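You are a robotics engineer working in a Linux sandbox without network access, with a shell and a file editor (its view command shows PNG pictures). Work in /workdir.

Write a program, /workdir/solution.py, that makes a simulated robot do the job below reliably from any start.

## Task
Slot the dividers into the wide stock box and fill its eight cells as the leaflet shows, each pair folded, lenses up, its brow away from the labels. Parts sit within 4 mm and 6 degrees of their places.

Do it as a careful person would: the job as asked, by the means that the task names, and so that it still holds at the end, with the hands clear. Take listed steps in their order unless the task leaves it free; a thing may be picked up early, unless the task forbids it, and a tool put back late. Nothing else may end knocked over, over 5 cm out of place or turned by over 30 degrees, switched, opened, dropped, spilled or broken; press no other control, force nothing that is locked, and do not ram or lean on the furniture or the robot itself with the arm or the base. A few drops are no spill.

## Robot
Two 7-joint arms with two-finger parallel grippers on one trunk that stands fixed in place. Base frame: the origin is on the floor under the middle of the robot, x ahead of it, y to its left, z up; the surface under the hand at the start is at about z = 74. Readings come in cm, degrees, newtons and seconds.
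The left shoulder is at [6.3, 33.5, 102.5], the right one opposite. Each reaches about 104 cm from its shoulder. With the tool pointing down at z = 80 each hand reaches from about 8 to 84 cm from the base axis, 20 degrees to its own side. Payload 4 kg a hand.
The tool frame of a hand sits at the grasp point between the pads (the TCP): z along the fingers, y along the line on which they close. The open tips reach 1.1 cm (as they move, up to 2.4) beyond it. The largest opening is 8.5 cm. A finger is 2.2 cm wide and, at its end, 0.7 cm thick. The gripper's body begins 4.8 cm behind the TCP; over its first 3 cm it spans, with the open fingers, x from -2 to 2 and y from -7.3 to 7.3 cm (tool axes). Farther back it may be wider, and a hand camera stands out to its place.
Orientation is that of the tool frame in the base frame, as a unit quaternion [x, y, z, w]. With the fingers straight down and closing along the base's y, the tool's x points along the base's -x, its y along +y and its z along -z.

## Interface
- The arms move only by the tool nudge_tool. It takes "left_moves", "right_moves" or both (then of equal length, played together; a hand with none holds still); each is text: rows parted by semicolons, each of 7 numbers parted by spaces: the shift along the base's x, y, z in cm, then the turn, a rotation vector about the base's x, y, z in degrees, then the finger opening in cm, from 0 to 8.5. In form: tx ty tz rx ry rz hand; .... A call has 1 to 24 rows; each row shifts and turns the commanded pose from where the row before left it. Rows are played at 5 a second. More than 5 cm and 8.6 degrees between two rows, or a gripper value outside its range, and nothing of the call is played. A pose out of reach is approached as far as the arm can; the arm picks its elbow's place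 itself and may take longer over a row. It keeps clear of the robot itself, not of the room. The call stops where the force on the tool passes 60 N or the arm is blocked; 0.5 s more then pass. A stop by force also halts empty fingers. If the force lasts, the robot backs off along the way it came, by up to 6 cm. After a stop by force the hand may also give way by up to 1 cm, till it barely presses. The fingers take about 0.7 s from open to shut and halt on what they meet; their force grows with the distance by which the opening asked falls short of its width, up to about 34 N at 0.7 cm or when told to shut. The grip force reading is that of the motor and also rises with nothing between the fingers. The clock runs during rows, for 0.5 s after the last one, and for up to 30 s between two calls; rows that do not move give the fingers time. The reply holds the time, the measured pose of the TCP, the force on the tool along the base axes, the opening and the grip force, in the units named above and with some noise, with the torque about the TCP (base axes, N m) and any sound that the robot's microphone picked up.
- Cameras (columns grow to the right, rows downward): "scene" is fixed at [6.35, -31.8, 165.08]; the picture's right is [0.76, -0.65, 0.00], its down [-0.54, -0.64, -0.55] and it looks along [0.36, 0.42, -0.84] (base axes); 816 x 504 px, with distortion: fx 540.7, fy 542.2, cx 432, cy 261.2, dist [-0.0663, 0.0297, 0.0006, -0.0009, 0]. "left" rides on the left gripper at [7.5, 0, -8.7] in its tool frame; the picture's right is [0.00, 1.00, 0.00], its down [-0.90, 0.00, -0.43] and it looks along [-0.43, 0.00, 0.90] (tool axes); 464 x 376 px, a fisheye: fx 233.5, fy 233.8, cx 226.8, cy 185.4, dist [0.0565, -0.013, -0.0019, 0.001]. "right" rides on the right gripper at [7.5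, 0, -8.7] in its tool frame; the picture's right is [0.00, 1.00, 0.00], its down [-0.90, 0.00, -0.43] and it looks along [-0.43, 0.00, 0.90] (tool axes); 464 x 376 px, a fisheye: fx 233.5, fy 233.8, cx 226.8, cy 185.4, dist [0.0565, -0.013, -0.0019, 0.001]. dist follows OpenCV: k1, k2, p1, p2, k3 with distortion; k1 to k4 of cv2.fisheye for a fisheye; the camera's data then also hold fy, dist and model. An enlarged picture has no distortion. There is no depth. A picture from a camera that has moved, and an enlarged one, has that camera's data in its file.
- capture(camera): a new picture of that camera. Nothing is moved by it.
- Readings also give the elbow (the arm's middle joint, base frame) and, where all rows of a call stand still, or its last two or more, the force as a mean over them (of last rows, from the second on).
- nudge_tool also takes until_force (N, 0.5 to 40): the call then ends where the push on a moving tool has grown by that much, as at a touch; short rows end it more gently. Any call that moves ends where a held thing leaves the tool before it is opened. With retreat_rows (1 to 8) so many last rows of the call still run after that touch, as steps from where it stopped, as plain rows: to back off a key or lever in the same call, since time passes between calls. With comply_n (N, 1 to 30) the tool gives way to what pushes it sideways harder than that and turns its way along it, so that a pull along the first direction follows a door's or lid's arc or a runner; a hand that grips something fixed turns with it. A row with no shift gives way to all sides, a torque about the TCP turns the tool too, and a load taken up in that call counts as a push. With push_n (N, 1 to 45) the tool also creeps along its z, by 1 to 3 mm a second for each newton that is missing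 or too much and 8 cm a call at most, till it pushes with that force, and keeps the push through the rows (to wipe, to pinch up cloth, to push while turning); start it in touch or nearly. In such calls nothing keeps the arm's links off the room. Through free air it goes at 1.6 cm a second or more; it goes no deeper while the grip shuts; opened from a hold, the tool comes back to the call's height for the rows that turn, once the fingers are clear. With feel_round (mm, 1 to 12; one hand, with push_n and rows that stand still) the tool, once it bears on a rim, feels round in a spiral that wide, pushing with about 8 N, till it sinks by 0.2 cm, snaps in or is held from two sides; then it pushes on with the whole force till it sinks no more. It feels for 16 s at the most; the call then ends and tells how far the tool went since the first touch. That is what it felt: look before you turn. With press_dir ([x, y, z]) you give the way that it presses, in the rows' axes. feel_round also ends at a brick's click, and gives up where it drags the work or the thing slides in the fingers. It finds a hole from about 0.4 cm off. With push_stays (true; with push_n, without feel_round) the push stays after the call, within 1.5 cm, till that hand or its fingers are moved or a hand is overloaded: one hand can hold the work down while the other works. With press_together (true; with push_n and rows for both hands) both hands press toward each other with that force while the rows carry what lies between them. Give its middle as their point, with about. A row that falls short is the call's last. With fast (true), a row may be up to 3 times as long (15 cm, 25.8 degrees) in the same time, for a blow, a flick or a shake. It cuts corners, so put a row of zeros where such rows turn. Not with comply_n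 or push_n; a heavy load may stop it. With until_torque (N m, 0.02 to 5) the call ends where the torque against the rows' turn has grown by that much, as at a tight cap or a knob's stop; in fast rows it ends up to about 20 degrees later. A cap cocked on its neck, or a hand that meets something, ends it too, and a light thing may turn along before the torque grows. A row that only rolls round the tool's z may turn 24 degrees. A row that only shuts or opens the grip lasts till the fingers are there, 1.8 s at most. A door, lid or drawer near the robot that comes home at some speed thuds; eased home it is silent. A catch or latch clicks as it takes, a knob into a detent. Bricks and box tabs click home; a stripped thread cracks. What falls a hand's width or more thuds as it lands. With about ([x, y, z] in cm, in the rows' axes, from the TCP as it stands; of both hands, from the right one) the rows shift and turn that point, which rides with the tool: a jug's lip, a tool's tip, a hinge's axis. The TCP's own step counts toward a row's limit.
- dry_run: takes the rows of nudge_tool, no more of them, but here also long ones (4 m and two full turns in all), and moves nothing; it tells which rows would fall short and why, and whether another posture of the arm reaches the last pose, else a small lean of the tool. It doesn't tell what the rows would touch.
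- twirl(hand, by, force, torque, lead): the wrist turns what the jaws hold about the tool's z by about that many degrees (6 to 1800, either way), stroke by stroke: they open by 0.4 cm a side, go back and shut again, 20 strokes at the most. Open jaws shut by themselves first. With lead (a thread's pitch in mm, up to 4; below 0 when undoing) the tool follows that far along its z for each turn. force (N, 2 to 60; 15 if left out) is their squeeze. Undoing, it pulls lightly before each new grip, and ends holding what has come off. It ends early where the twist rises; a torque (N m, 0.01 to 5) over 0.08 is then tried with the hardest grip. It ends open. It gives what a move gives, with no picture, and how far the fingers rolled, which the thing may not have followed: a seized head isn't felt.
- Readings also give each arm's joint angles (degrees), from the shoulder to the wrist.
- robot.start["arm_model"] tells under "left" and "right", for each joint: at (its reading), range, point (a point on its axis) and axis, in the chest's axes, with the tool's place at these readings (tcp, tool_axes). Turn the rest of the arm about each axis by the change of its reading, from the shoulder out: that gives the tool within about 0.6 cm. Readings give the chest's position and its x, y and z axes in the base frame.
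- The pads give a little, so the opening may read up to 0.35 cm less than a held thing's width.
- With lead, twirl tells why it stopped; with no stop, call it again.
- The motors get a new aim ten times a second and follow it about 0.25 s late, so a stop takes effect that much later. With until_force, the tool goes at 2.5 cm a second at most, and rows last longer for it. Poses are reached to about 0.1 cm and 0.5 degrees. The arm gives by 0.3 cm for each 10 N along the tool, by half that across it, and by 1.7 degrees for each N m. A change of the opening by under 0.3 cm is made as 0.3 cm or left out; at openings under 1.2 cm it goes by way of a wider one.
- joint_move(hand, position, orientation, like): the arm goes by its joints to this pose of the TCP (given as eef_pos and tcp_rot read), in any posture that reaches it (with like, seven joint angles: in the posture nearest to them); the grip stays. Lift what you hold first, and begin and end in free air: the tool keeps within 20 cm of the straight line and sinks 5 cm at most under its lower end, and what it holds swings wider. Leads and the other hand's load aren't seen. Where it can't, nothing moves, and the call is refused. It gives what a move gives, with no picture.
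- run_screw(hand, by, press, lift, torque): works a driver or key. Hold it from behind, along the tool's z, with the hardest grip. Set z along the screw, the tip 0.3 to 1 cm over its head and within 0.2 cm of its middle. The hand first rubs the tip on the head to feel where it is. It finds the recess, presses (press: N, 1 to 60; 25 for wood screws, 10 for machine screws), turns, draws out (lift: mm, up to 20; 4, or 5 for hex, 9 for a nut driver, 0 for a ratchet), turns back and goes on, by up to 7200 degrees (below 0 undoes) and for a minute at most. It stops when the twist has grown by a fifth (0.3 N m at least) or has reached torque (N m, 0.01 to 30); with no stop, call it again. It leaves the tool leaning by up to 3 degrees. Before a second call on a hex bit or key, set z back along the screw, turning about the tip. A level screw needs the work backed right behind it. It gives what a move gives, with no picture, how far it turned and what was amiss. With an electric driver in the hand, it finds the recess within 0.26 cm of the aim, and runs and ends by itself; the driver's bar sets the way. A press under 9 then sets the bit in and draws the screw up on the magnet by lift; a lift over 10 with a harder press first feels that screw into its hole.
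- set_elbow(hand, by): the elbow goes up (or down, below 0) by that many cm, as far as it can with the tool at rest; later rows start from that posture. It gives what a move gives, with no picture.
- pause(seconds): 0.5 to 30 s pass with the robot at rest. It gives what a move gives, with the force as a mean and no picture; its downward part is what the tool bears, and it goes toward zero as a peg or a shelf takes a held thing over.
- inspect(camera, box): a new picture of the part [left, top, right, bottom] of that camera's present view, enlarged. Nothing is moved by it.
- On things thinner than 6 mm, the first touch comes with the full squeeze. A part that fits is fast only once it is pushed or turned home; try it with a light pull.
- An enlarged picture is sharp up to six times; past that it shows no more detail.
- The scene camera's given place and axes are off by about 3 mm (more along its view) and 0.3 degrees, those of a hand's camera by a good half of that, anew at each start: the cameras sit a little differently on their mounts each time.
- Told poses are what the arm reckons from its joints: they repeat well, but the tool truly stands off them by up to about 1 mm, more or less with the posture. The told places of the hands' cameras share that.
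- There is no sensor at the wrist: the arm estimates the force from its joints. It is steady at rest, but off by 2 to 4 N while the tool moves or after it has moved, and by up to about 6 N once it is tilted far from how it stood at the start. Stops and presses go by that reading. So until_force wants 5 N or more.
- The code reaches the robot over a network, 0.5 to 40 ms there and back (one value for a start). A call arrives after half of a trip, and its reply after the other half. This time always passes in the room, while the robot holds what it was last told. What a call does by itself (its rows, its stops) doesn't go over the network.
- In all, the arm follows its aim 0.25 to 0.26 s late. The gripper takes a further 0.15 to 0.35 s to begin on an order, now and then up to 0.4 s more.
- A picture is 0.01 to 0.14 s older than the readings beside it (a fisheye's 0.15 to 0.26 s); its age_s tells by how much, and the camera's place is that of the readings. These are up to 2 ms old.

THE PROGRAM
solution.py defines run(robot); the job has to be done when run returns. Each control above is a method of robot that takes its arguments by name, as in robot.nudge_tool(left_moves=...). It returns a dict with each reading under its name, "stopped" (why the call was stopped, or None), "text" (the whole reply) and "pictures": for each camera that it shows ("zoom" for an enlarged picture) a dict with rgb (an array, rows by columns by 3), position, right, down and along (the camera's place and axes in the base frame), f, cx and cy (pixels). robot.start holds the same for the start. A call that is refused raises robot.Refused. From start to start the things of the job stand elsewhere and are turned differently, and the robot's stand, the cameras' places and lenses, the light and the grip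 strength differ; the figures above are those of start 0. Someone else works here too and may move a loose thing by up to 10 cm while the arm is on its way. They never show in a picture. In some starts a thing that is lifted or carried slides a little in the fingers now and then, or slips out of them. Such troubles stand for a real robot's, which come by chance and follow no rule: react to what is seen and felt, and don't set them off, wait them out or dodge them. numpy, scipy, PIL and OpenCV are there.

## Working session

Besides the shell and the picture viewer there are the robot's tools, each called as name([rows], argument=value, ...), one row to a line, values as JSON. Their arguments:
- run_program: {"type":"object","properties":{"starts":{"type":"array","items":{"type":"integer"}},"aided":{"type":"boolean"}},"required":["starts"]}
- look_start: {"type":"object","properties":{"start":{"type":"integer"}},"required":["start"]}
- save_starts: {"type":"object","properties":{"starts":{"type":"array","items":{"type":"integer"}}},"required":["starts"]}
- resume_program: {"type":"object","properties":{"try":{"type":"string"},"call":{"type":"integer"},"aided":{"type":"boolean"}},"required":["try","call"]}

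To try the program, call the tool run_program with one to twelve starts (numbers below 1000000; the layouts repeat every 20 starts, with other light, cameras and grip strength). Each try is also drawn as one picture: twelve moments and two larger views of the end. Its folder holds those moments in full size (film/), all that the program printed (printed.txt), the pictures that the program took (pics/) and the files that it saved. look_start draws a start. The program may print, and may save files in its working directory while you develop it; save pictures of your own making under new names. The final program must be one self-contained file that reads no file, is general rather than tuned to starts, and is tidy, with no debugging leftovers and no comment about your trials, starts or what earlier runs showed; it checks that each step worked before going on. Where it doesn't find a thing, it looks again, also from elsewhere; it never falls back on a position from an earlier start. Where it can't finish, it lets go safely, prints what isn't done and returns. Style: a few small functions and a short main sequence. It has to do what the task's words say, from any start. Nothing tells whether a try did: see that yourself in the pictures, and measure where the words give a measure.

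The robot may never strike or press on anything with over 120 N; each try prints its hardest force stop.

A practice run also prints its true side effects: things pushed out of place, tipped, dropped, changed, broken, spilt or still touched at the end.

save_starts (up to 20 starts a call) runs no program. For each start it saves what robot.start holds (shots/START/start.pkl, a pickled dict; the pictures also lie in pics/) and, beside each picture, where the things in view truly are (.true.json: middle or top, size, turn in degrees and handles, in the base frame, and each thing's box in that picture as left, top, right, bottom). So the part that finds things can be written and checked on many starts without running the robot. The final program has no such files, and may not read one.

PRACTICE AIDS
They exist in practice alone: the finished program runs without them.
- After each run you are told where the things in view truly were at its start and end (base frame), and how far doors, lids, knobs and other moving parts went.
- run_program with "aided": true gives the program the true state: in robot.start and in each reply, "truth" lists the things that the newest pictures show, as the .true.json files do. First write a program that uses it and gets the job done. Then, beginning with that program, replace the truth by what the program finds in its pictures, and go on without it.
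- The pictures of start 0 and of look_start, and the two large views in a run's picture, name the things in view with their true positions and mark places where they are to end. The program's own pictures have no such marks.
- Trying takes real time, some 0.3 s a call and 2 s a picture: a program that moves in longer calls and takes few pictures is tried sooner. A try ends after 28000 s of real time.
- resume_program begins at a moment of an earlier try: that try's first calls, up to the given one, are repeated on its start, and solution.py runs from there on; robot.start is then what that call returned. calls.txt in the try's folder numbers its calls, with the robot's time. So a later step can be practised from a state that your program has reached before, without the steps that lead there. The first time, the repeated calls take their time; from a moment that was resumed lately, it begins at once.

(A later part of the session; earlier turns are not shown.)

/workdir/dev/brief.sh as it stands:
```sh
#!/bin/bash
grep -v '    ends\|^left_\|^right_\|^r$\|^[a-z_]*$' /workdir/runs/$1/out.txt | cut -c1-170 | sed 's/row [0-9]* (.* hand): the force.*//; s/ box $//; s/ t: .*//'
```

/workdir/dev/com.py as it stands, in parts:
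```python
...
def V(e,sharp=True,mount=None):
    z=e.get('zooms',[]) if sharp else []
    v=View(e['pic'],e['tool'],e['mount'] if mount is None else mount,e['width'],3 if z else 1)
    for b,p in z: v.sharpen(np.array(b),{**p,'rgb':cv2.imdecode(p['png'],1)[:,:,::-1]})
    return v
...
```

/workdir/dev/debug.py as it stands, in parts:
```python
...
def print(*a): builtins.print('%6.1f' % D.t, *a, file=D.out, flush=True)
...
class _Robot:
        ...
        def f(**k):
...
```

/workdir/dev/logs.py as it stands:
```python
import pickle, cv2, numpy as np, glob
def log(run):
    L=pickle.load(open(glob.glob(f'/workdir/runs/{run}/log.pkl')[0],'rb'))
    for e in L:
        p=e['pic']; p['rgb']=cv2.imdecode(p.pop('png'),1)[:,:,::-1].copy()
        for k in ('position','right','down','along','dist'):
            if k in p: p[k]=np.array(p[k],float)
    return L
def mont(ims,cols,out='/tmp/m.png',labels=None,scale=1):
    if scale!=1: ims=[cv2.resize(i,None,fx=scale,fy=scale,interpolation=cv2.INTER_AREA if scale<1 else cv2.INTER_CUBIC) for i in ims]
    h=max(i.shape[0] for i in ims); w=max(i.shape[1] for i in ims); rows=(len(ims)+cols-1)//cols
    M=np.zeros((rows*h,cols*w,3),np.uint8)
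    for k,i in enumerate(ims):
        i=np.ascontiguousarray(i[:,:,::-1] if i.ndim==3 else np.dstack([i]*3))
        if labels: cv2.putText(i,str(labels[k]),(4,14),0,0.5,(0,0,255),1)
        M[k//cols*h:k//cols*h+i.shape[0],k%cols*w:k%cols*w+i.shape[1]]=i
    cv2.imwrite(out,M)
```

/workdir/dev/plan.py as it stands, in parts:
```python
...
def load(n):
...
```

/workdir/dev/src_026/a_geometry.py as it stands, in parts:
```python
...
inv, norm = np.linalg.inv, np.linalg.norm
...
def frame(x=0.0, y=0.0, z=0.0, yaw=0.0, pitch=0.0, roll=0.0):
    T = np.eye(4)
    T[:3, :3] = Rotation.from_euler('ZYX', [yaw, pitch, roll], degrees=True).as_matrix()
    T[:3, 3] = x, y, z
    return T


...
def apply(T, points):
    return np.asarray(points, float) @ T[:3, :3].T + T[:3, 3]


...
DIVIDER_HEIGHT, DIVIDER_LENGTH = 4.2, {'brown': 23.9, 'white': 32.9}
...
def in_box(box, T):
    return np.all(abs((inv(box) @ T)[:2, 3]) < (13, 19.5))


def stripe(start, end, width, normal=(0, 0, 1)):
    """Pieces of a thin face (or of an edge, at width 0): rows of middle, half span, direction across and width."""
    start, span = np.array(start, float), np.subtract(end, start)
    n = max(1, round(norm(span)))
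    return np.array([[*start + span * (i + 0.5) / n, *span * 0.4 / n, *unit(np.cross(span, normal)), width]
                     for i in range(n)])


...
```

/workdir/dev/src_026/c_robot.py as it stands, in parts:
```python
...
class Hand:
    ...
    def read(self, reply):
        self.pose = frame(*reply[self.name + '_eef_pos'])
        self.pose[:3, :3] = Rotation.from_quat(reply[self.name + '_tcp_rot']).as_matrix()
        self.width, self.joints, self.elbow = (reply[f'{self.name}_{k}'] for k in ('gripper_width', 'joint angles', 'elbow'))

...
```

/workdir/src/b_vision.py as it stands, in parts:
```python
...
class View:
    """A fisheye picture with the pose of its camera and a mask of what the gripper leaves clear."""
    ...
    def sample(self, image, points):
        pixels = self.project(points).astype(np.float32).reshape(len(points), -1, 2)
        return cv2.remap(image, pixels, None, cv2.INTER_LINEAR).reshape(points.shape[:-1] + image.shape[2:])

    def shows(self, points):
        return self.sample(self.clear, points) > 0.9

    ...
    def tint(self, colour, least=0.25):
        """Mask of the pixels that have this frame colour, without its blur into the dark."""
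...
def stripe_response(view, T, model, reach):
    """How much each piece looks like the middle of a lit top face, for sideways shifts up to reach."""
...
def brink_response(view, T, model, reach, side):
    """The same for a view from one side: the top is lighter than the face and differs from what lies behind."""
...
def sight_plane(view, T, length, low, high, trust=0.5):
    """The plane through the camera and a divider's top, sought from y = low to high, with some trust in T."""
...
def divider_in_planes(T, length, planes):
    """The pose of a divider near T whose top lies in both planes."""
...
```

```bash
cd /workdir; for s in 105 106 107 109 112 113 103 116; do echo "#### $s"; dev/brief.sh 027_start$s | grep ': \|TRUTH\|CAP\|SHORT\|joint_move\|real\|stop\|support\|pressed\|feel left' | cut -c1-160; done
```

```text
#### 105
  85.4     stop call 57 right [49.88, 8.45, 81.51] F [-1.0, -0.7, 0.7] w 0.33 
 118.6     feel left 0.26 w 0.3
 245.6     feel left 0.17 w 0.3
 262.8 blue sunglasses: it has moved
 286.5     feel left 0.30 w 5.03
 314.1     feel left 0.23 w 5.0
 336.7     box support 0.65 set_pair_down 67
 340.7     feel left 0.18 w 5.03
 371.6     stop call 304 right [39.93, 4.97, 78.42] F [-1.3, 0.5, 1.8] w 5.0 
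 371.6     feel left 0.26 w 5.0
 425.3     feel left 0.18 w 4.96
 452.3     feel left 0.17 w 4.92
 481.1     stop call 380 left [39.74, -9.9, 78.29] F [-0.5, 0.1, 1.4] w 4.92 
 481.1     feel left 0.23 w 4.92
 499.3 Done: all dividers and all pairs are in their places.
 503.3 real 963 cpu 38 calls 401 pics 107 elbow 41
#### 106
 123.7     stop call 90 right [45.0, 3.68, 80.25] F [-1.2, 0.5, 0.9] w 0.29 
 124.7     stop call 91 right [45.02, 3.69, 80.25] F [-1.2, 0.2, 0.8] w 0.29 
 124.7     feel left 0.60 w 0.29
 196.3     stop call 152 left [39.12, 5.86, 79.81] F [-0.7, 1.4, 1.9] w 0.29 
 196.3     feel left 0.25 w 0.29
 235.7     box support 0.37 locate_divider 41
 284.9     feel left 0.24 w 4.99
 313.1     feel left 0.15 w 4.96
 337.4     box support 0.67 set_pair_down 62
 341.7     stop call 278 left [40.77, 13.67, 78.33] F [-0.3, -0.6, 1.7] w 4.99 
 341.7     feel left 0.39 w 4.99
 370.4     feel left 0.28 w 5.05
 423.7     stop call 335 left [46.58, -1.38, 78.4] F [-0.4, 0.0, -0.1] w 4.96 
 423.7     feel left 0.19 w 4.96
 450.6     feel left 0.24 w 4.96
 479.9     feel left 0.17 w 4.96
 498.9 Done: all dividers and all pairs are in their places.
 503.4 real 949 cpu 39 calls 395 pics 102 elbow 35
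#### 107
 122.8     feel left 0.15 w 0.28
 194.1     stop call 152 left [38.89, 11.18, 79.81] F [-0.1, -2.0, 2.1] w 0.28 
 194.1     feel left 0.19 w 0.28
 225.4     feel left 0.15 w 0.28
 273.6 blue sunglasses: it has moved
 297.4     feel left 0.15 w 5.04
 381.3     feel left 0.23 w 5.01
 405.7     feel left 0.15 w 4.96
 459.9     feel left 0.21 w 4.96
 489.0     stop call 384 left [34.73, 3.57, 78.44] F [-0.6, -1.4, 1.8] w 4.96 
 489.0     feel left 0.26 w 4.96
 513.0 Done: all dividers and all pairs are in their places.
 516.5 real 989 cpu 38 calls 406 pics 107 elbow 33
#### 109
  20.2     joint_move right [15 7 -14 101 8 62 -32] -> [15 7 -14 101 8 62 -32]
 227.7     box support 0.37 locate_divider 41
 279.6     feel left 0.15 w 4.99
 307.3     feel left 0.25 w 5.04
 334.1     feel left 0.19 w 4.99
 364.1     stop call 295 right [39.75, 9.77, 78.54] F [1.0, 1.3, 0.9] w 5.04 
 364.1     feel left 0.28 w 5.04
 415.9     stop call 332 left [51.38, -5.13, 78.42] F [-0.6, -1.3, 1.5] w 4.92 
 442.9     feel left 0.16 w 4.99
 472.8     feel left 0.22 w 4.92
 491.4 Done: all dividers and all pairs are in their places.
 495.7 real 918 cpu 36 calls 392 pics 102 elbow 38
#### 112
  20.7     joint_move right [16 7 -13 102 9 61 -32] -> [16 7 -13 102 9 61 -32]
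  89.9     SHORT right [33.86 22.43 89.33] [32.79 23.18 89.55] [82 63 15 40 18 92 -68] [71 81 69 104 -81]
 118.6     feel left 0.19 w 0.29
 192.7     stop call 151 left [33.97, 6.25, 79.76] F [1.0, -0.5, 1.7] w 0.29 
 192.7     feel left 0.27 w 0.29
 283.5     feel left 0.27 w 4.97
 312.0     feel left 0.28 w 5.04
 341.6     stop call 274 left [35.71, 13.8, 78.63] F [1.2, 1.1, 1.6] w 5.04 
 341.6     feel left 0.21 w 5.04
 361.0     feel left 0.26 w 5.11
 391.4     feel left 0.28 w 4.99
 445.3     feel left 0.23 w 4.97
 474.9     stop call 368 right [35.56, -0.77, 78.4] F [-0.3, 0.9, 1.5] w 4.97 
 474.9     feel left 0.18 w 4.97
 505.4     stop call 388 left [29.52, -1.04, 78.52] F [0.6, -0.5, 0.2] w 4.97 
 505.4     feel left 0.30 w 4.97
 523.8 Done: all dividers and all pairs are in their places.
 528.5 real 1004 cpu 40 calls 409 pics 107 elbow 33
#### 113
  20.3     joint_move right [17 7 -12 102 8 61 -32] -> [17 7 -12 102 8 61 -32]
 122.7     feel left 0.18 w 0.27
 153.5     stop call 122 right [44.76, -16.05, 81.16] F [-1.5, 0.3, 2.3] w 0.27 
 154.5     stop call 123 right [44.77, -16.07, 81.11] F [-0.6, 1.0, 1.1] w 0.27 
 154.5     feel left 0.77 w 0.27
 166.0     feel left 0.26 w 0.0
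 166.0   pressed
 201.5     stop call 164 right [39.2, -3.79, 80.23] F [0.4, -0.3, 1.6] w 0.27 
 202.5     stop call 165 right [39.19, -3.78, 80.23] F [0.0, 1.1, 1.1] w 0.27 
 202.5     feel left 0.63 w 0.27
 232.8     feel left 0.19 w 0.27
 292.3     feel left 0.23 w 5.0
 319.6     feel left 0.17 w 5.0
 346.0     feel left 0.21 w 5.03
 428.8     stop call 346 left [46.39, -4.85, 78.67] F [1.0, 0.4, 0.8] w 4.85 
 428.8     feel left 0.44 w 4.85
 473.2 red reading glasses: it has moved
 497.9     feel left 0.26 w 4.91
 516.1 Done: all dividers and all pairs are in their places.
 520.4 real 1008 cpu 38 calls 417 pics 109 elbow 36
#### 103
  20.1     joint_move right [15 7 -14 102 9 61 -32] -> [15 7 -14 102 9 61 -32]
 118.0     feel left 0.16 w 0.28
 191.9     stop call 151 left [28.97, -2.82, 79.78] F [1.3, 0.2, -0.5] w 0.28 
 191.9     feel left 0.25 w 0.28
 223.9     stop call 182 left [34.8, 1.79, 79.73] F [0.2, -0.2, 1.7] w 0.28 
 223.9     feel left 0.17 w 0.28
 254.9     feel left 0.16 w 0.28
 283.1     feel left 0.16 w 5.0
 311.3     feel left 0.19 w 5.04
 336.8     feel left 0.20 w 5.12
 361.6     feel left 0.19 w 5.04
 392.2     stop call 312 right [24.81, 9.78, 78.35] F [2.6, -0.4, 2.3] w 5.0 
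 392.2     feel left 0.21 w 5.0
 448.5     stop call 351 left [36.22, -4.97, 78.73] F [0.2, -0.5, 2.1] w 4.72 
 449.5     stop call 352 left [36.23, -4.98, 78.71] F [-0.2, 0.7, 1.7] w 4.72 
 449.5     feel left 0.87 w 4.72
 455.4     stop call 356 left [36.21, -5.0, 78.7] F [1.2, -0.5, 0.9] w 4.72 
 456.4     stop call 357 left [36.39, -5.01, 78.62] F [1.2, -0.5, 0.7] w 4.72 
 456.4     feel left 0.69 w 4.72
 487.0     stop call 377 right [30.52, -4.97, 78.59] F [1.8, 0.6, 0.8] w 5.0 
 487.0     feel left 0.22 w 5.0
 515.6     stop call 396 left [24.58, -4.85, 78.34] F [-1.1, -2.1, 2.7] w 4.92 
 515.6     feel left 0.29 w 4.92
 533.6 Done: all dividers and all pairs are in their places.
 538.3 real 1035 cpu 37 calls 417 pics 108 elbow 37
#### 116
 192.5     stop call 152 left [48.99, 6.26, 79.92] F [1.4, 0.9, 0.8] w 0.28 
 192.5     feel left 0.46 w 0.28
 209.5     stop call 172 left [73.15, 6.55, 87.02] F [-0.2, -0.9, 0.7] w 0.0 row 5 (left hand): the held thing left the tool; the commanded pose is now the meas
 209.5 middle white divider: the left hand was stopped on its way
 227.3     stop call 187 left [73.65, 6.74, 86.99] F [0.5, -1.4, 0.9] w 0.0 row 5 (left hand): the held thing left the tool; the commanded pose is now the measu
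 227.3 middle white divider: the left hand was stopped on its way
 347.0     feel left 0.24 w 5.04
 370.0     box support 0.69 set_pair_down 68
 402.9     feel left 0.20 w 5.04
 428.9     feel left 0.15 w 4.96
 480.4     feel left 0.21 w 5.0
 540.1     stop call 421 left [44.63, -0.9, 78.31] F [-0.4, 0.7, 3.2] w 4.84 
 540.1     feel left 0.23 w 4.84
 558.0 Done: all dividers and all pairs are in their places.
 562.2 real 1075 cpu 38 calls 442 pics 113 elbow 40
```

```bash
cd /workdir; cat > dev/t41.py <<'EOF'
exec(open('/workdir/dev/com.py').read())
ims=[]
for run,cur in (('027_start108','brown divider right'),('027_start114','white divider near')):
    L=log(run)
    idx=[i for i,e in enumerate(L) if e['tag']=='locate_divider' and e['cur']==cur][:2]
    print(run,idx)
    for i in idx:
        v=V(L[i]); im=np.clip(np.exp(v.log)-8,0,255).astype(np.uint8)
        ims.append(cv2.resize(im,(928,752),interpolation=cv2.INTER_AREA))
mont(ims,2)
EOF
python dev/t41.py
```

```text
027_start108 [26, 27]
027_start114 [31, 32]
```

View /tmp/m.png

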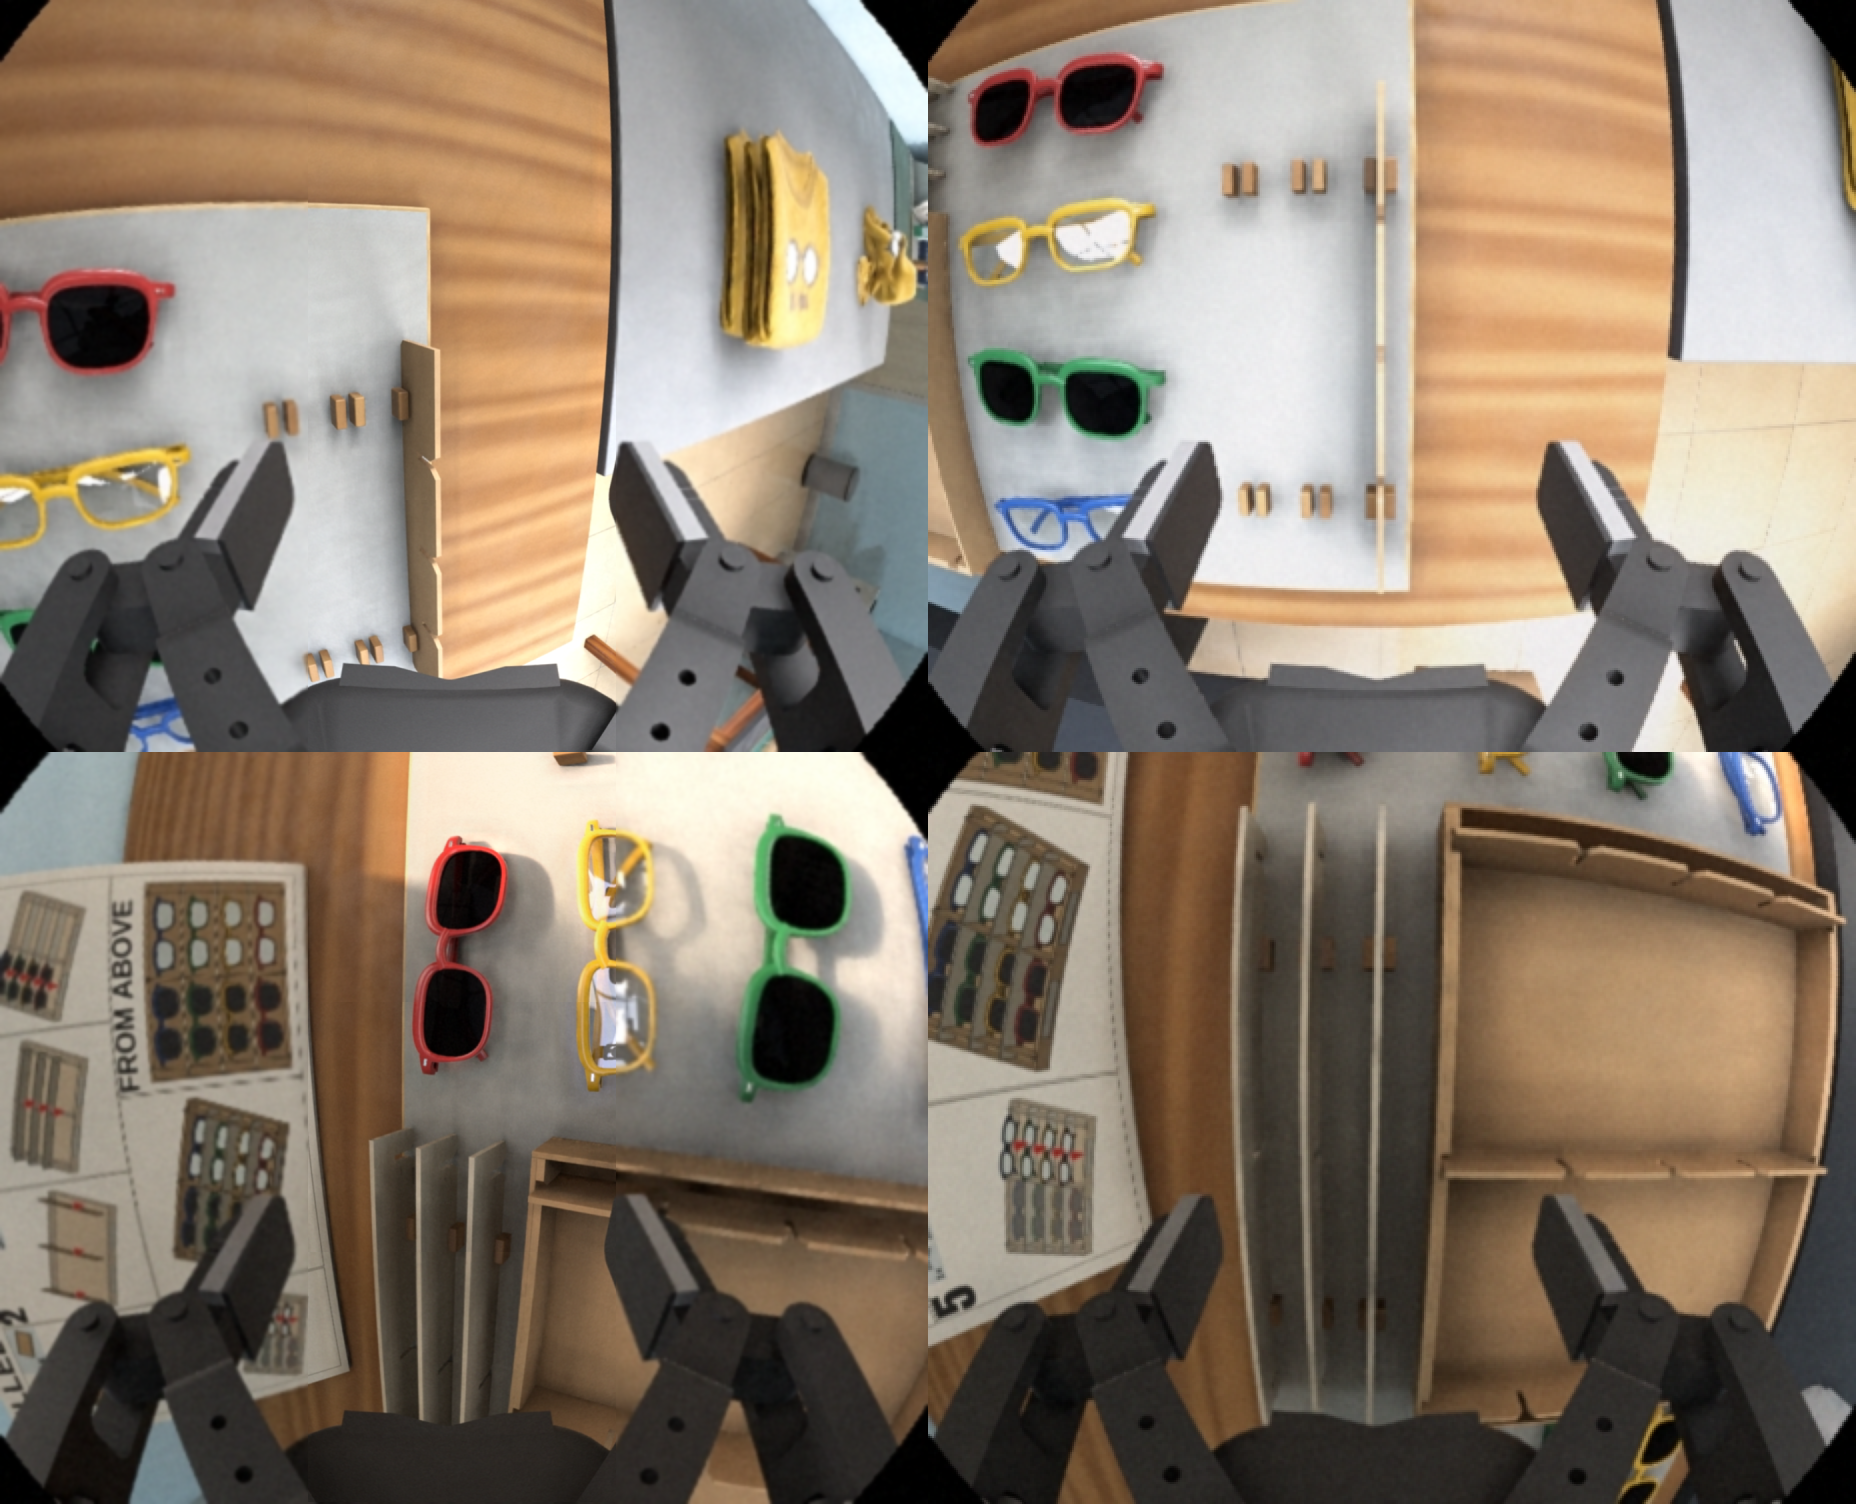

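```bash
cd /workdir; cat > dev/t42.py <<'EOF'
exec(open('/workdir/dev/com.py').read())
import glob,os,pickle
out=[]
for d in sorted(glob.glob('/workdir/runs/02[2-7]_*')+glob.glob('/workdir/runs/019_*')+glob.glob('/workdir/runs/018_*')):
    run=os.path.basename(d)
    if not os.path.exists(d+'/log.pkl'): continue
    L=pickle.load(open(d+'/log.pkl','rb'))
    idx=[i for i,e in enumerate(L) if e['tag']=='locate_divider']
    for a,b in zip(idx,idx[1:]):
        if b!=a+1: continue
        ea,eb=L[a],L[b]; kind=ea['cur'].split()[0]
        cb=eb['tool']@eb['mount']; ca=ea['tool']@ea['mount']
        tr=[t for t in eb['truth'] if t['name']==kind+' divider' and abs(t['centre'][2]-77.0)<0.06 and t['tilt']<1]
        best=None
        for t in tr:
            T=frame(*t['centre'][:2],79.1,t['yaw'])
            if (T[:3,0]@(ca[:3,3]-cb[:3,3]))<0: T=T@frame(yaw=180)
            pa,pb=apply(inv(T),[ca[:3,3],cb[:3,3]])
            if abs(pb[1])<1.2 and 6<abs(pa[1])<14: best=T,pa,pb
        if best is None or in_box(eb['box'],frame(*cb[:3,3])@frame(0)) and kind=='brown': continue
        for e in (ea,eb): e.pop('truth',None) if False else None
        out.append(dict(run=run,i=a,kind=kind,T=best[0],a={k:v for k,v in ea.items() if k!='truth'},b={k:v for k,v in eb.items() if k!='truth'}))
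        print(run,a,kind,'rough off %.1f'%(best[1][0]-DIVIDER_LENGTH[kind]/2),best[1],best[2],'zoom' if 'zooms' in ea else '')
pickle.dump(out,open('/workdir/dev/rack.pkl','wb')); print(len(out))
EOF
python dev/t42.py > /tmp/t42.txt; tail -1 /tmp/t42.txt; grep -c zoom /tmp/t42.txt; awk '{print $3, $6}' /tmp/t42.txt | sort -k2 -n | awk 'NR<14 || NR>175' | tr '\n' ';'; ls -la dev/rack.pkl
```

```text
190
83
white -11.6;white -10.2;white -3.1;white -2.6;white -1.5;white -1.3;white -0.6;white -0.6;white -0.5;white -0.5;white -0.5;white -0.4;white -0.4;brown 2.7;brown 2.7;brown 2.8;brown 2.8;brown 2.8;brown 2.9;brown 3.1;brown 3.1;brown 3.2;brown 3.2;brown 3.2;brown 3.3;brown 3.7;white 5.7;white 5.9;white 6.3;-rw-r--r-- 1 agent agent 169382252 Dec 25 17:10 dev/rack.pkl
```

```bash
cd /workdir; cat > dev/t43.py <<'EOF'
exec(open('/workdir/dev/com.py').read())
import pickle
R=pickle.load(open('/workdir/dev/rack.pkl','rb'))
def VV(e):
    e=dict(e); p=dict(e['pic']); p['rgb']=cv2.imdecode(p['png'],1)[:,:,::-1].copy(); p['dist']=np.array(p['dist']); e['pic']=p; return V(e)
P=[]
for r in R:
    kind=r['kind']; length=DIVIDER_LENGTH[kind]; va,vb=VV(r['a']),VV(r['b']); T=r['T']
    side=np.sign(apply(inv(T),va.eye)[1])
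    try:
        over=sight_plane(vb,T,length,-1.1,1.1); level=divider_in_planes(T,length,[over,(0,0,1,-(r['b']['box'][2,3]+.7))])
        found=divider_in_planes(T,length,[over,sight_plane(va,level,length,*sorted([0.6*side,-2*side]))])
    except Failed as f: print(r['run'],r['i'],f); continue
    # unrolled strips
    x=np.arange(-26,26,0.05); y=np.arange(-1.5,1.51,0.05); z=np.arange(1.5,-4.01,-0.05)
    top=apply(found,np.stack(np.broadcast_arrays(x[None],y[:,None],0),-1))
    face=apply(found,np.stack(np.broadcast_arrays(x[None],0.15*side,z[:,None]),-1))
    m=stripe([-26,0,0],[26,0,0],0.3)
    a=stripe_response(vb,found,m,0.1)[0].max(1); b=brink_response(va,found,m,0.1,-side)[0].max(1)
    m=stripe([26,0,0],[-26,0,0],0.3); b=brink_response(va,found,m,0.1,side)[0].max(1)[::-1]
    P.append(dict(run=r['run'],i=r['i'],kind=kind,zoom='zooms' in r['a'],top=vb.sample(vb.log,top),tops=vb.shows(top),face=va.sample(va.log,face),faces=va.shows(face),a=a,b=b,found=found,
      sa=vb.shows(apply(found,m[::-1,:3])),sb=va.shows(apply(found,m[::-1,:3]))))
    View.tint.cache_clear()
pickle.dump(P,open('/workdir/dev/rackp.pkl','wb'))
ims=[]
for kind in ('brown','white'):
    Q=[p for p in P if p['kind']==kind]
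    for k,s in (('a','sa'),('b','sb')):
        im=np.array([np.clip(p[k]/0.3,0,1)*255 for p in Q]); sh=np.array([p[s] for p in Q])
        im=np.dstack([im,im,np.where(sh,im,120)]).astype(np.uint8)
        ims.append(cv2.resize(im,None,fx=8,fy=6,interpolation=cv2.INTER_NEAREST))
mont(ims,4)
EOF
python dev/t43.py
```

```text
(no output)
```

View /tmp/m.png

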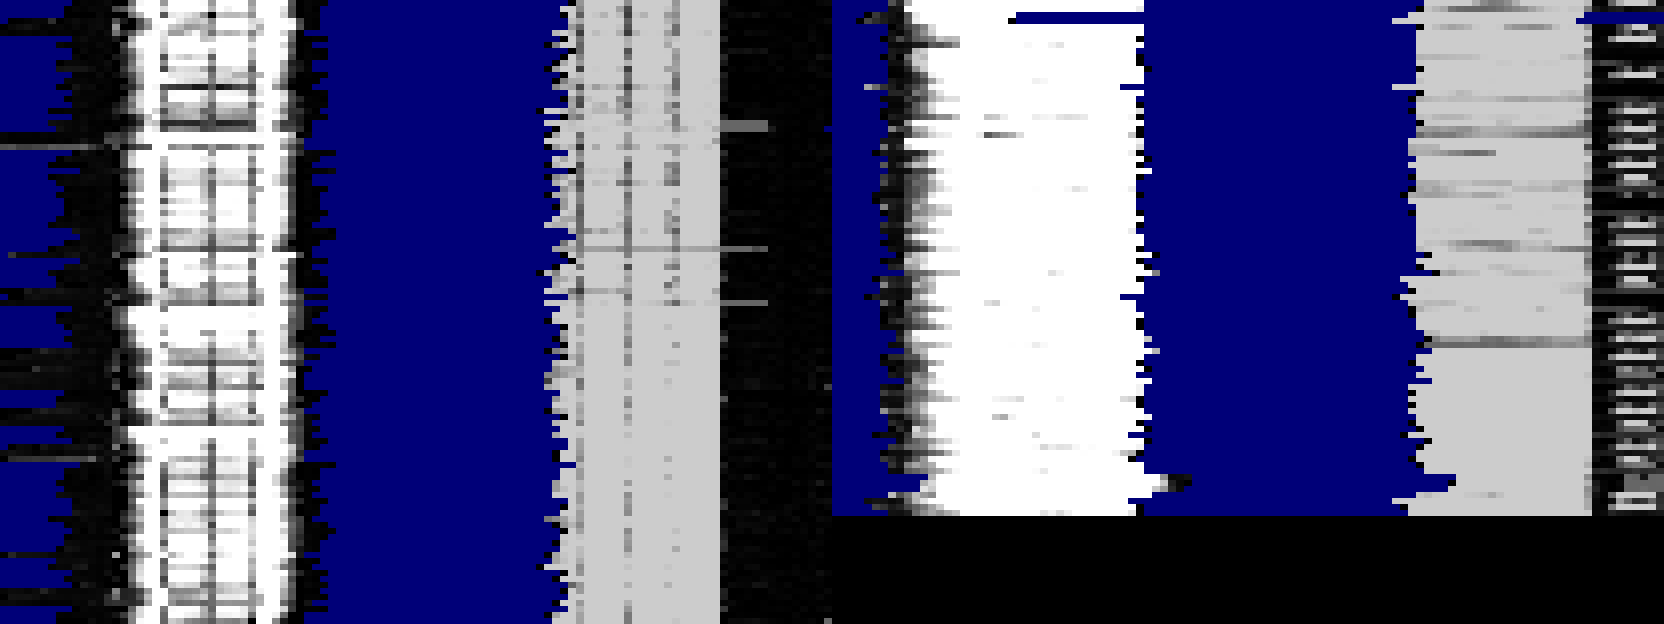

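```bash
cd /workdir; cat > dev/t44.py <<'EOF'
import pickle,numpy as np,sys
from scipy import ndimage
np.set_printoptions(precision=2,suppress=True,linewidth=170)
P=pickle.load(open('/workdir/dev/rackp.pkl','rb'))
X=np.arange(-26,26,0.05); Z=np.arange(1.5,-4.01,-0.05); mx=np.arange(-25.5,26)
def score(p,g0=0.05,wb=1.0,wg=1.0):
    L={'brown':23.9,'white':32.9}[p['kind']]
    rows=[np.abs(Z+d).argmin() for d in (0.05,.45,1,1.6)]
    sl=ndimage.gaussian_filter1d(p['face'][rows],1.5,axis=1,order=1)/0.05
    edge=np.linalg.norm(sl,axis=2)*p['faces'][rows]
    cl=np.tanh(edge/0.5).mean(0); x=X-L/2
    gaps=p['sa']*np.exp(-np.maximum(p['a'],0)/g0)+p['sb']*np.exp(-np.maximum(p['b'],0)/g0)
    C=np.r_[0,np.cumsum(gaps)]; ex=np.arange(-26,26.1)
    I=lambda u:np.interp(u,ex,C)
    broken=I(x+L/2-.3)-I(x-L/2+.3)
    D=np.r_[0,np.cumsum(np.tanh(np.maximum(p['b'],0)/0.2))]; J=lambda u:np.interp(u,ex,D)
    beyond=(J(x+L/2+1.6)-J(x+L/2+.6))
    m=abs(x)<9.4
    s=cl*np.exp(-wg*(broken-broken[m].min()))*(1-wb*beyond)*m
    return x,s,cl
for g0,wb,wg in ((.05,1,1),(.05,.7,.5),(.08,1,.5),(.08,.7,.5),(.08,0.8,0.3),(.12,1,.5),(.12,.7,.5),(.12,.5,.5),(.12,0,.5)):
    out=[]
    for p in P:
        x,s,cl=score(p,g0,wb,wg)
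        t=s[abs(x)<.5].max(); f=s[abs(x)>.9]; out.append((t,f.max(),x[abs(x)>.9][f.argmax()]))
    out=np.array(out); r=out[:,1]/out[:,0]; o=np.argsort(-r)[:5]
    print(g0,wb,wg,'true min',np.sort(out[:,0])[:4],'false max',np.sort(out[:,1])[-3:],'ratio',r[o],[(P[i]['run'][-6:],P[i]['kind'][0],round(out[i,2],1)) for i in o[:3]])
EOF
python dev/t44.py
```

```text
0.05 1 1 true min [0.   0.   0.07 0.17] false max [0.82 0.83 0.94] ratio [  inf   inf 12.18  5.53  4.93] [('tart40', 'w', np.float64(-1.4)), ('tart40', 'w', np.float64(-1.0)), ('tart94', 'b', np.float64(6.3))]
0.05 0.7 0.5 true min [0.   0.   0.24 0.37] false max [0.88 0.89 0.95] ratio [ inf  inf 3.74 2.51 2.37] [('tart40', 'w', np.float64(-1.4)), ('tart40', 'w', np.float64(-1.0)), ('tart94', 'b', np.float64(6.3))]
0.08 1 0.5 true min [0.   0.   0.18 0.28] false max [0.83 0.88 0.94] ratio [ inf  inf 4.81 3.21 2.93] [('tart40', 'w', np.float64(-1.4)), ('tart40', 'w', np.float64(-1.0)), ('tart94', 'b', np.float64(6.3))]
0.08 0.7 0.5 true min [0.   0.   0.25 0.38] false max [0.85 0.88 0.95] ratio [ inf  inf 3.6  2.4  2.21] [('tart40', 'w', np.float64(-1.4)), ('tart40', 'w', np.float64(-1.0)), ('tart94', 'b', np.float64(6.3))]
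0.08 0.8 0.3 true min [0.   0.   0.32 0.42] false max [0.87 0.91 0.94] ratio [ inf  inf 2.79 2.18 2.06] [('tart40', 'w', np.float64(-1.4)), ('tart40', 'w', np.float64(-1.0)), ('tart94', 'b', np.float64(6.3))]
0.12 1 0.5 true min [0.   0.   0.18 0.29] false max [0.86 0.91 0.94] ratio [ inf  inf 4.96 3.24 2.81] [('tart40', 'w', np.float64(-1.4)), ('tart40', 'w', np.float64(-1.0)), ('tart94', 'b', np.float64(6.3))]
0.12 0.7 0.5 true min [0.   0.   0.25 0.35] false max [0.88 0.92 0.95] ratio [ inf  inf 3.71 2.42 2.12] [('tart40', 'w', np.float64(-1.4)), ('tart40', 'w', np.float64(-1.0)), ('tart94', 'b', np.float64(6.3))]
0.12 0.5 0.5 true min [0.   0.   0.29 0.35] false max [0.89 0.92 0.95] ratio [ inf  inf 3.18 2.08 1.83] [('tart40', 'w', np.float64(-1.4)), ('tart40', 'w', np.float64(-1.0)), ('tart94', 'b', np.float64(6.3))]
0.12 0 0.5 true min [0.   0.   0.36 0.39] false max [0.91 0.94 0.96] ratio [ inf  inf 2.36 1.54 1.37] [('tart40', 'w', np.float64(-1.4)), ('tart40', 'w', np.float64(-1.3)), ('tart94', 'b', np.float64(6.3))]/workdir/dev/t44.py:26: RuntimeWarning: divide by zero encountered in divide
  out=np.array(out); r=out[:,1]/out[:,0]; o=np.argsort(-r)[:5]
```

```bash
cd /workdir; cat > dev/t44.py <<'EOF'
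import pickle,numpy as np,sys,itertools
from scipy import ndimage
np.set_printoptions(precision=2,suppress=True,linewidth=170)
P=[p for p in pickle.load(open('/workdir/dev/rackp.pkl','rb')) if p['sb'][26+(16 if p['kind']=='white' else 11)]]
print(len(P))
X=np.arange(-26,26,0.05); Z=np.arange(1.5,-4.01,-0.05); mx=np.arange(-25.5,26)
def score(p,g0,wb,wg,c,ws):
    L={'brown':23.9,'white':32.9}[p['kind']]
    rows=[np.abs(Z+d).argmin() for d in (0.05,.45,1,1.6)]
    sl=ndimage.gaussian_filter1d(p['face'][rows],1.5,axis=1,order=1)/0.05
    edge=np.linalg.norm(sl,axis=2)*p['faces'][rows]
    cl=np.tanh(edge/0.5).mean(0); x=X-L/2
    gaps=p['sa']*(c-np.tanh(np.maximum(p['a'],0)/g0))+ws*p['sb']*(c-np.tanh(np.maximum(p['b'],0)/g0))
    C=np.r_[0,np.cumsum(gaps)]; ex=np.arange(-26,26.1)
    I=lambda u:np.interp(u,ex,C)
    broken=I(x+L/2)-I(x-L/2)
    D=np.r_[0,np.cumsum(np.tanh(np.maximum(p['b'],0)/0.2))]; J=lambda u:np.interp(u,ex,D)
    beyond=(J(x+L/2+1.6)-J(x+L/2+.6))
    m=abs(x)<9.4
    s=cl*np.exp(-wg*(broken-broken[m].min()))*(1-wb*beyond)*m
    return x,s,cl
res=[]
for a in itertools.product((.1,.15,.2),(0,.5),(.3,.6,1),(.5,.6,.7),(1,)):
    out=[]
    for p in P:
        x,s,cl=score(p,*a)
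        t=s[abs(x)<.5].max(); f=s[abs(x)>.9]; out.append((t,f.max(),x[abs(x)>.9][f.argmax()]))
    out=np.array(out); r=out[:,1]/out[:,0]; o=np.argsort(-r)[:5]
    res.append((r[o[0]],str(a)+' true min %s false max %s ratio %s %s'%(np.sort(out[:,0])[:3],np.sort(out[:,1])[-3:],r[o],[(P[i]['run'][-3:],P[i]['kind'][0],float(round(out[i,2],1))) for i in o[:3]])))
for r in sorted(res)[:14]: print(r[1])
print([r[1] for r in sorted(res) if ', 0,' in r[1]][:3])
EOF
python dev/t44.py
```

```text
188
(0.2, 0, 1, 0.5, 1) true min [0.35 0.38 0.54] false max [0.52 0.54 0.57] ratio [0.74 0.73 0.66 0.65 0.65] [('103', 'w', 1.0), ('t68', 'w', 0.9), ('t60', 'b', 6.2)]
(0.15, 0, 1, 0.5, 1) true min [0.28 0.31 0.44] false max [0.54 0.55 0.55] ratio [0.75 0.73 0.73 0.65 0.64] [('t60', 'b', 6.2), ('t68', 'w', 0.9), ('103', 'w', 1.0)]
(0.2, 0, 0.6, 0.5, 1) true min [0.53 0.55 0.67] false max [0.55 0.58 0.61] ratio [0.77 0.76 0.68 0.68 0.64] [('t60', 'b', 6.2), ('t94', 'b', 6.3), ('103', 'w', 1.0)]
(0.15, 0, 0.6, 0.5, 1) true min [0.47 0.49 0.61] false max [0.57 0.57 0.63] ratio [0.83 0.74 0.68 0.68 0.66] [('t60', 'b', 6.2), ('t94', 'b', 6.2), ('t68', 'w', 0.9)]
(0.2, 0, 0.3, 0.5, 1) true min [0.69 0.7  0.72] false max [0.68 0.7  0.74] ratio [0.87 0.86 0.86 0.81 0.79] [('t80', 'w', 3.3), ('t60', 'b', 6.2), ('t94', 'b', 6.3)]
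(0.2, 0.5, 1, 0.5, 1) true min [0.26 0.28 0.4 ] false max [0.5  0.51 0.52] ratio [0.88 0.88 0.73 0.72 0.66] [('t94', 'b', 6.2), ('t60', 'b', 6.2), ('t68', 'w', 0.9)]
(0.15, 0, 0.3, 0.5, 1) true min [0.68 0.69 0.7 ] false max [0.66 0.69 0.7 ] ratio [0.89 0.85 0.82 0.77 0.76] [('t60', 'b', 6.2), ('t94', 'b', 6.3), ('t80', 'w', 3.3)]
(0.15, 0, 0.6, 0.6, 1) true min [0.46 0.47 0.6 ] false max [0.55 0.57 0.57] ratio [0.96 0.95 0.71 0.68 0.68] [('t94', 'b', 6.2), ('t60', 'b', 6.2), ('t60', 'b', 6.4)]
(0.15, 0, 0.3, 0.6, 1) true min [0.68 0.68 0.69] false max [0.66 0.66 0.69] ratio [0.97 0.96 0.83 0.82 0.77] [('t94', 'b', 6.3), ('t60', 'b', 6.2), ('t60', 'b', 6.4)]
(0.15, 0, 1, 0.6, 1) true min [0.28 0.28 0.43] false max [0.5  0.53 0.55] ratio [0.98 0.95 0.73 0.73 0.65] [('t94', 'b', 6.2), ('t60', 'b', 6.2), ('t68', 'w', 0.9)]
(0.2, 0, 0.3, 0.6, 1) true min [0.69 0.7  0.72] false max [0.7  0.7  0.74] ratio [0.98 0.92 0.87 0.82 0.81] [('t94', 'b', 6.3), ('t60', 'b', 6.2), ('t80', 'w', 3.3)]
(0.2, 0, 0.6, 0.6, 1) true min [0.52 0.53 0.67] false max [0.55 0.55 0.58] ratio [0.98 0.88 0.71 0.68 0.68] [('t94', 'b', 6.3), ('t60', 'b', 6.2), ('t60', 'b', 6.4)]
(0.1, 0, 0.3, 0.5, 1) true min [0.64 0.64 0.69] false max [0.63 0.64 0.71] ratio [0.99 0.9  0.8  0.77 0.75] [('t60', 'b', 6.2), ('t94', 'b', 6.3), ('t60', 'b', 6.4)]
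(0.2, 0, 1, 0.6, 1) true min [0.34 0.35 0.54] false max [0.51 0.54 0.57] ratio [1.   0.83 0.74 0.73 0.65] [('t94', 'b', 6.2), ('t60', 'b', 6.2), ('103', 'w', 1.0)]
["(0.2, 0, 1, 0.5, 1) true min [0.35 0.38 0.54] false max [0.52 0.54 0.57] ratio [0.74 0.73 0.66 0.65 0.65] [('103', 'w', 1.0), ('t68', 'w', 0.9), ('t60', 'b', 6.2)]", "(0.15, 0, 1, 0.5, 1) true min [0.28 0.31 0.44] false max [0.54 0.55 0.55] ratio [0.75 0.73 0.73 0.65 0.64] [('t60', 'b', 6.2), ('t68', 'w', 0.9), ('103', 'w', 1.0)]", "(0.2, 0, 0.6, 0.5, 1) true min [0.53 0.55 0.67] false max [0.55 0.58 0.61] ratio [0.77 0.76 0.68 0.68 0.64] [('t60', 'b', 6.2), ('t94', 'b', 6.3), ('103', 'w', 1.0)]"]
```

```bash
cd /workdir; sed -i 's/for a in itertools.product(.*/for a in itertools.product((.15,.2,.3),(0,),(.5,.7,1),(.3,.4,.5),(.5,1,1.5)):/' dev/t44.py; python dev/t44.py | cut -c1-200 | head -14
```

```text
188
(0.3, 0, 0.7, 0.5, 1.5) true min [0.58 0.66 0.68] false max [0.52 0.53 0.55] ratio [0.66 0.65 0.63 0.61 0.58] [('103', 'w', 1.0), ('t68', 'w', 0.9), ('t60', 'b', 6.2)]
(0.3, 0, 1, 0.5, 1.5) true min [0.46 0.58 0.63] false max [0.49 0.51 0.53] ratio [0.69 0.67 0.61 0.58 0.57] [('103', 'w', 1.0), ('t68', 'w', 0.9), ('109', 'w', 0.9)]
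(0.15, 0, 1, 0.4, 0.5) true min [0.38 0.5  0.57] false max [0.59 0.6  0.63] ratio [0.69 0.69 0.66 0.64 0.62] [('t68', 'w', 0.9), ('103', 'w', 1.0), ('114', 'w', 1.0)]
(0.15, 0, 0.7, 0.4, 0.5) true min [0.5  0.61 0.66] false max [0.59 0.6  0.67] ratio [0.7  0.68 0.67 0.66 0.61] [('114', 'w', 1.0), ('t94', 'b', 6.2), ('t68', 'w', 0.9)]
(0.2, 0, 0.7, 0.4, 1) true min [0.48 0.52 0.66] false max [0.56 0.58 0.64] ratio [0.7  0.69 0.68 0.63 0.63] [('103', 'w', 1.0), ('t68', 'w', 0.9), ('114', 'w', 1.0)]
(0.3, 0, 0.7, 0.4, 1.5) true min [0.53 0.64 0.65] false max [0.56 0.6  0.61] ratio [0.7  0.68 0.67 0.62 0.61] [('t42', 'w', 7.5), ('103', 'w', 1.0), ('t68', 'w', 0.9)]
(0.3, 0, 1, 0.3, 0.5) true min [0.52 0.64 0.65] false max [0.58 0.6  0.64] ratio [0.7  0.69 0.66 0.66 0.65] [('103', 'w', 1.0), ('t68', 'w', 0.9), ('t94', 'b', 6.3)]
(0.2, 0, 1, 0.3, 0.5) true min [0.49 0.6  0.64] false max [0.59 0.6  0.66] ratio [0.71 0.69 0.68 0.62 0.62] [('114', 'w', 1.0), ('103', 'w', 1.0), ('t68', 'w', 0.9)]
(0.3, 0, 0.7, 0.3, 1) true min [0.59 0.63 0.67] false max [0.58 0.62 0.66] ratio [0.71 0.7  0.69 0.68 0.67] [('t42', 'w', 4.9), ('114', 'w', 1.0), ('103', 'w', 1.0)]
(0.3, 0, 0.7, 0.4, 1) true min [0.59 0.62 0.67] false max [0.58 0.59 0.62] ratio [0.71 0.69 0.69 0.68 0.67] [('t42', 'w', 4.9), ('t94', 'b', 6.3), ('103', 'w', 1.0)]
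(0.2, 0, 0.5, 0.4, 1) true min [0.59 0.63 0.68] false max [0.58 0.61 0.67] ratio [0.71 0.71 0.7  0.69 0.67] [('t60', 'b', 6.2), ('114', 'w', 1.0), ('t42', 'w', 4.9)]
(0.3, 0, 0.5, 0.5, 1.5) true min [0.68 0.68 0.69] false max [0.54 0.56 0.59] ratio [0.71 0.66 0.65 0.64 0.64] [('t60', 'b', 6.2), ('t94', 'b', 6.3), ('t42', 'w', 5.0)]
(0.3, 0, 1, 0.4, 1.5) true min [0.4  0.53 0.62] false max [0.52 0.53 0.54] ratio [0.72 0.69 0.64 0.6  0.6 ] [('103', 'w', 1.0), ('t68', 'w', 0.9), ('109', 'w', 0.9)]
```

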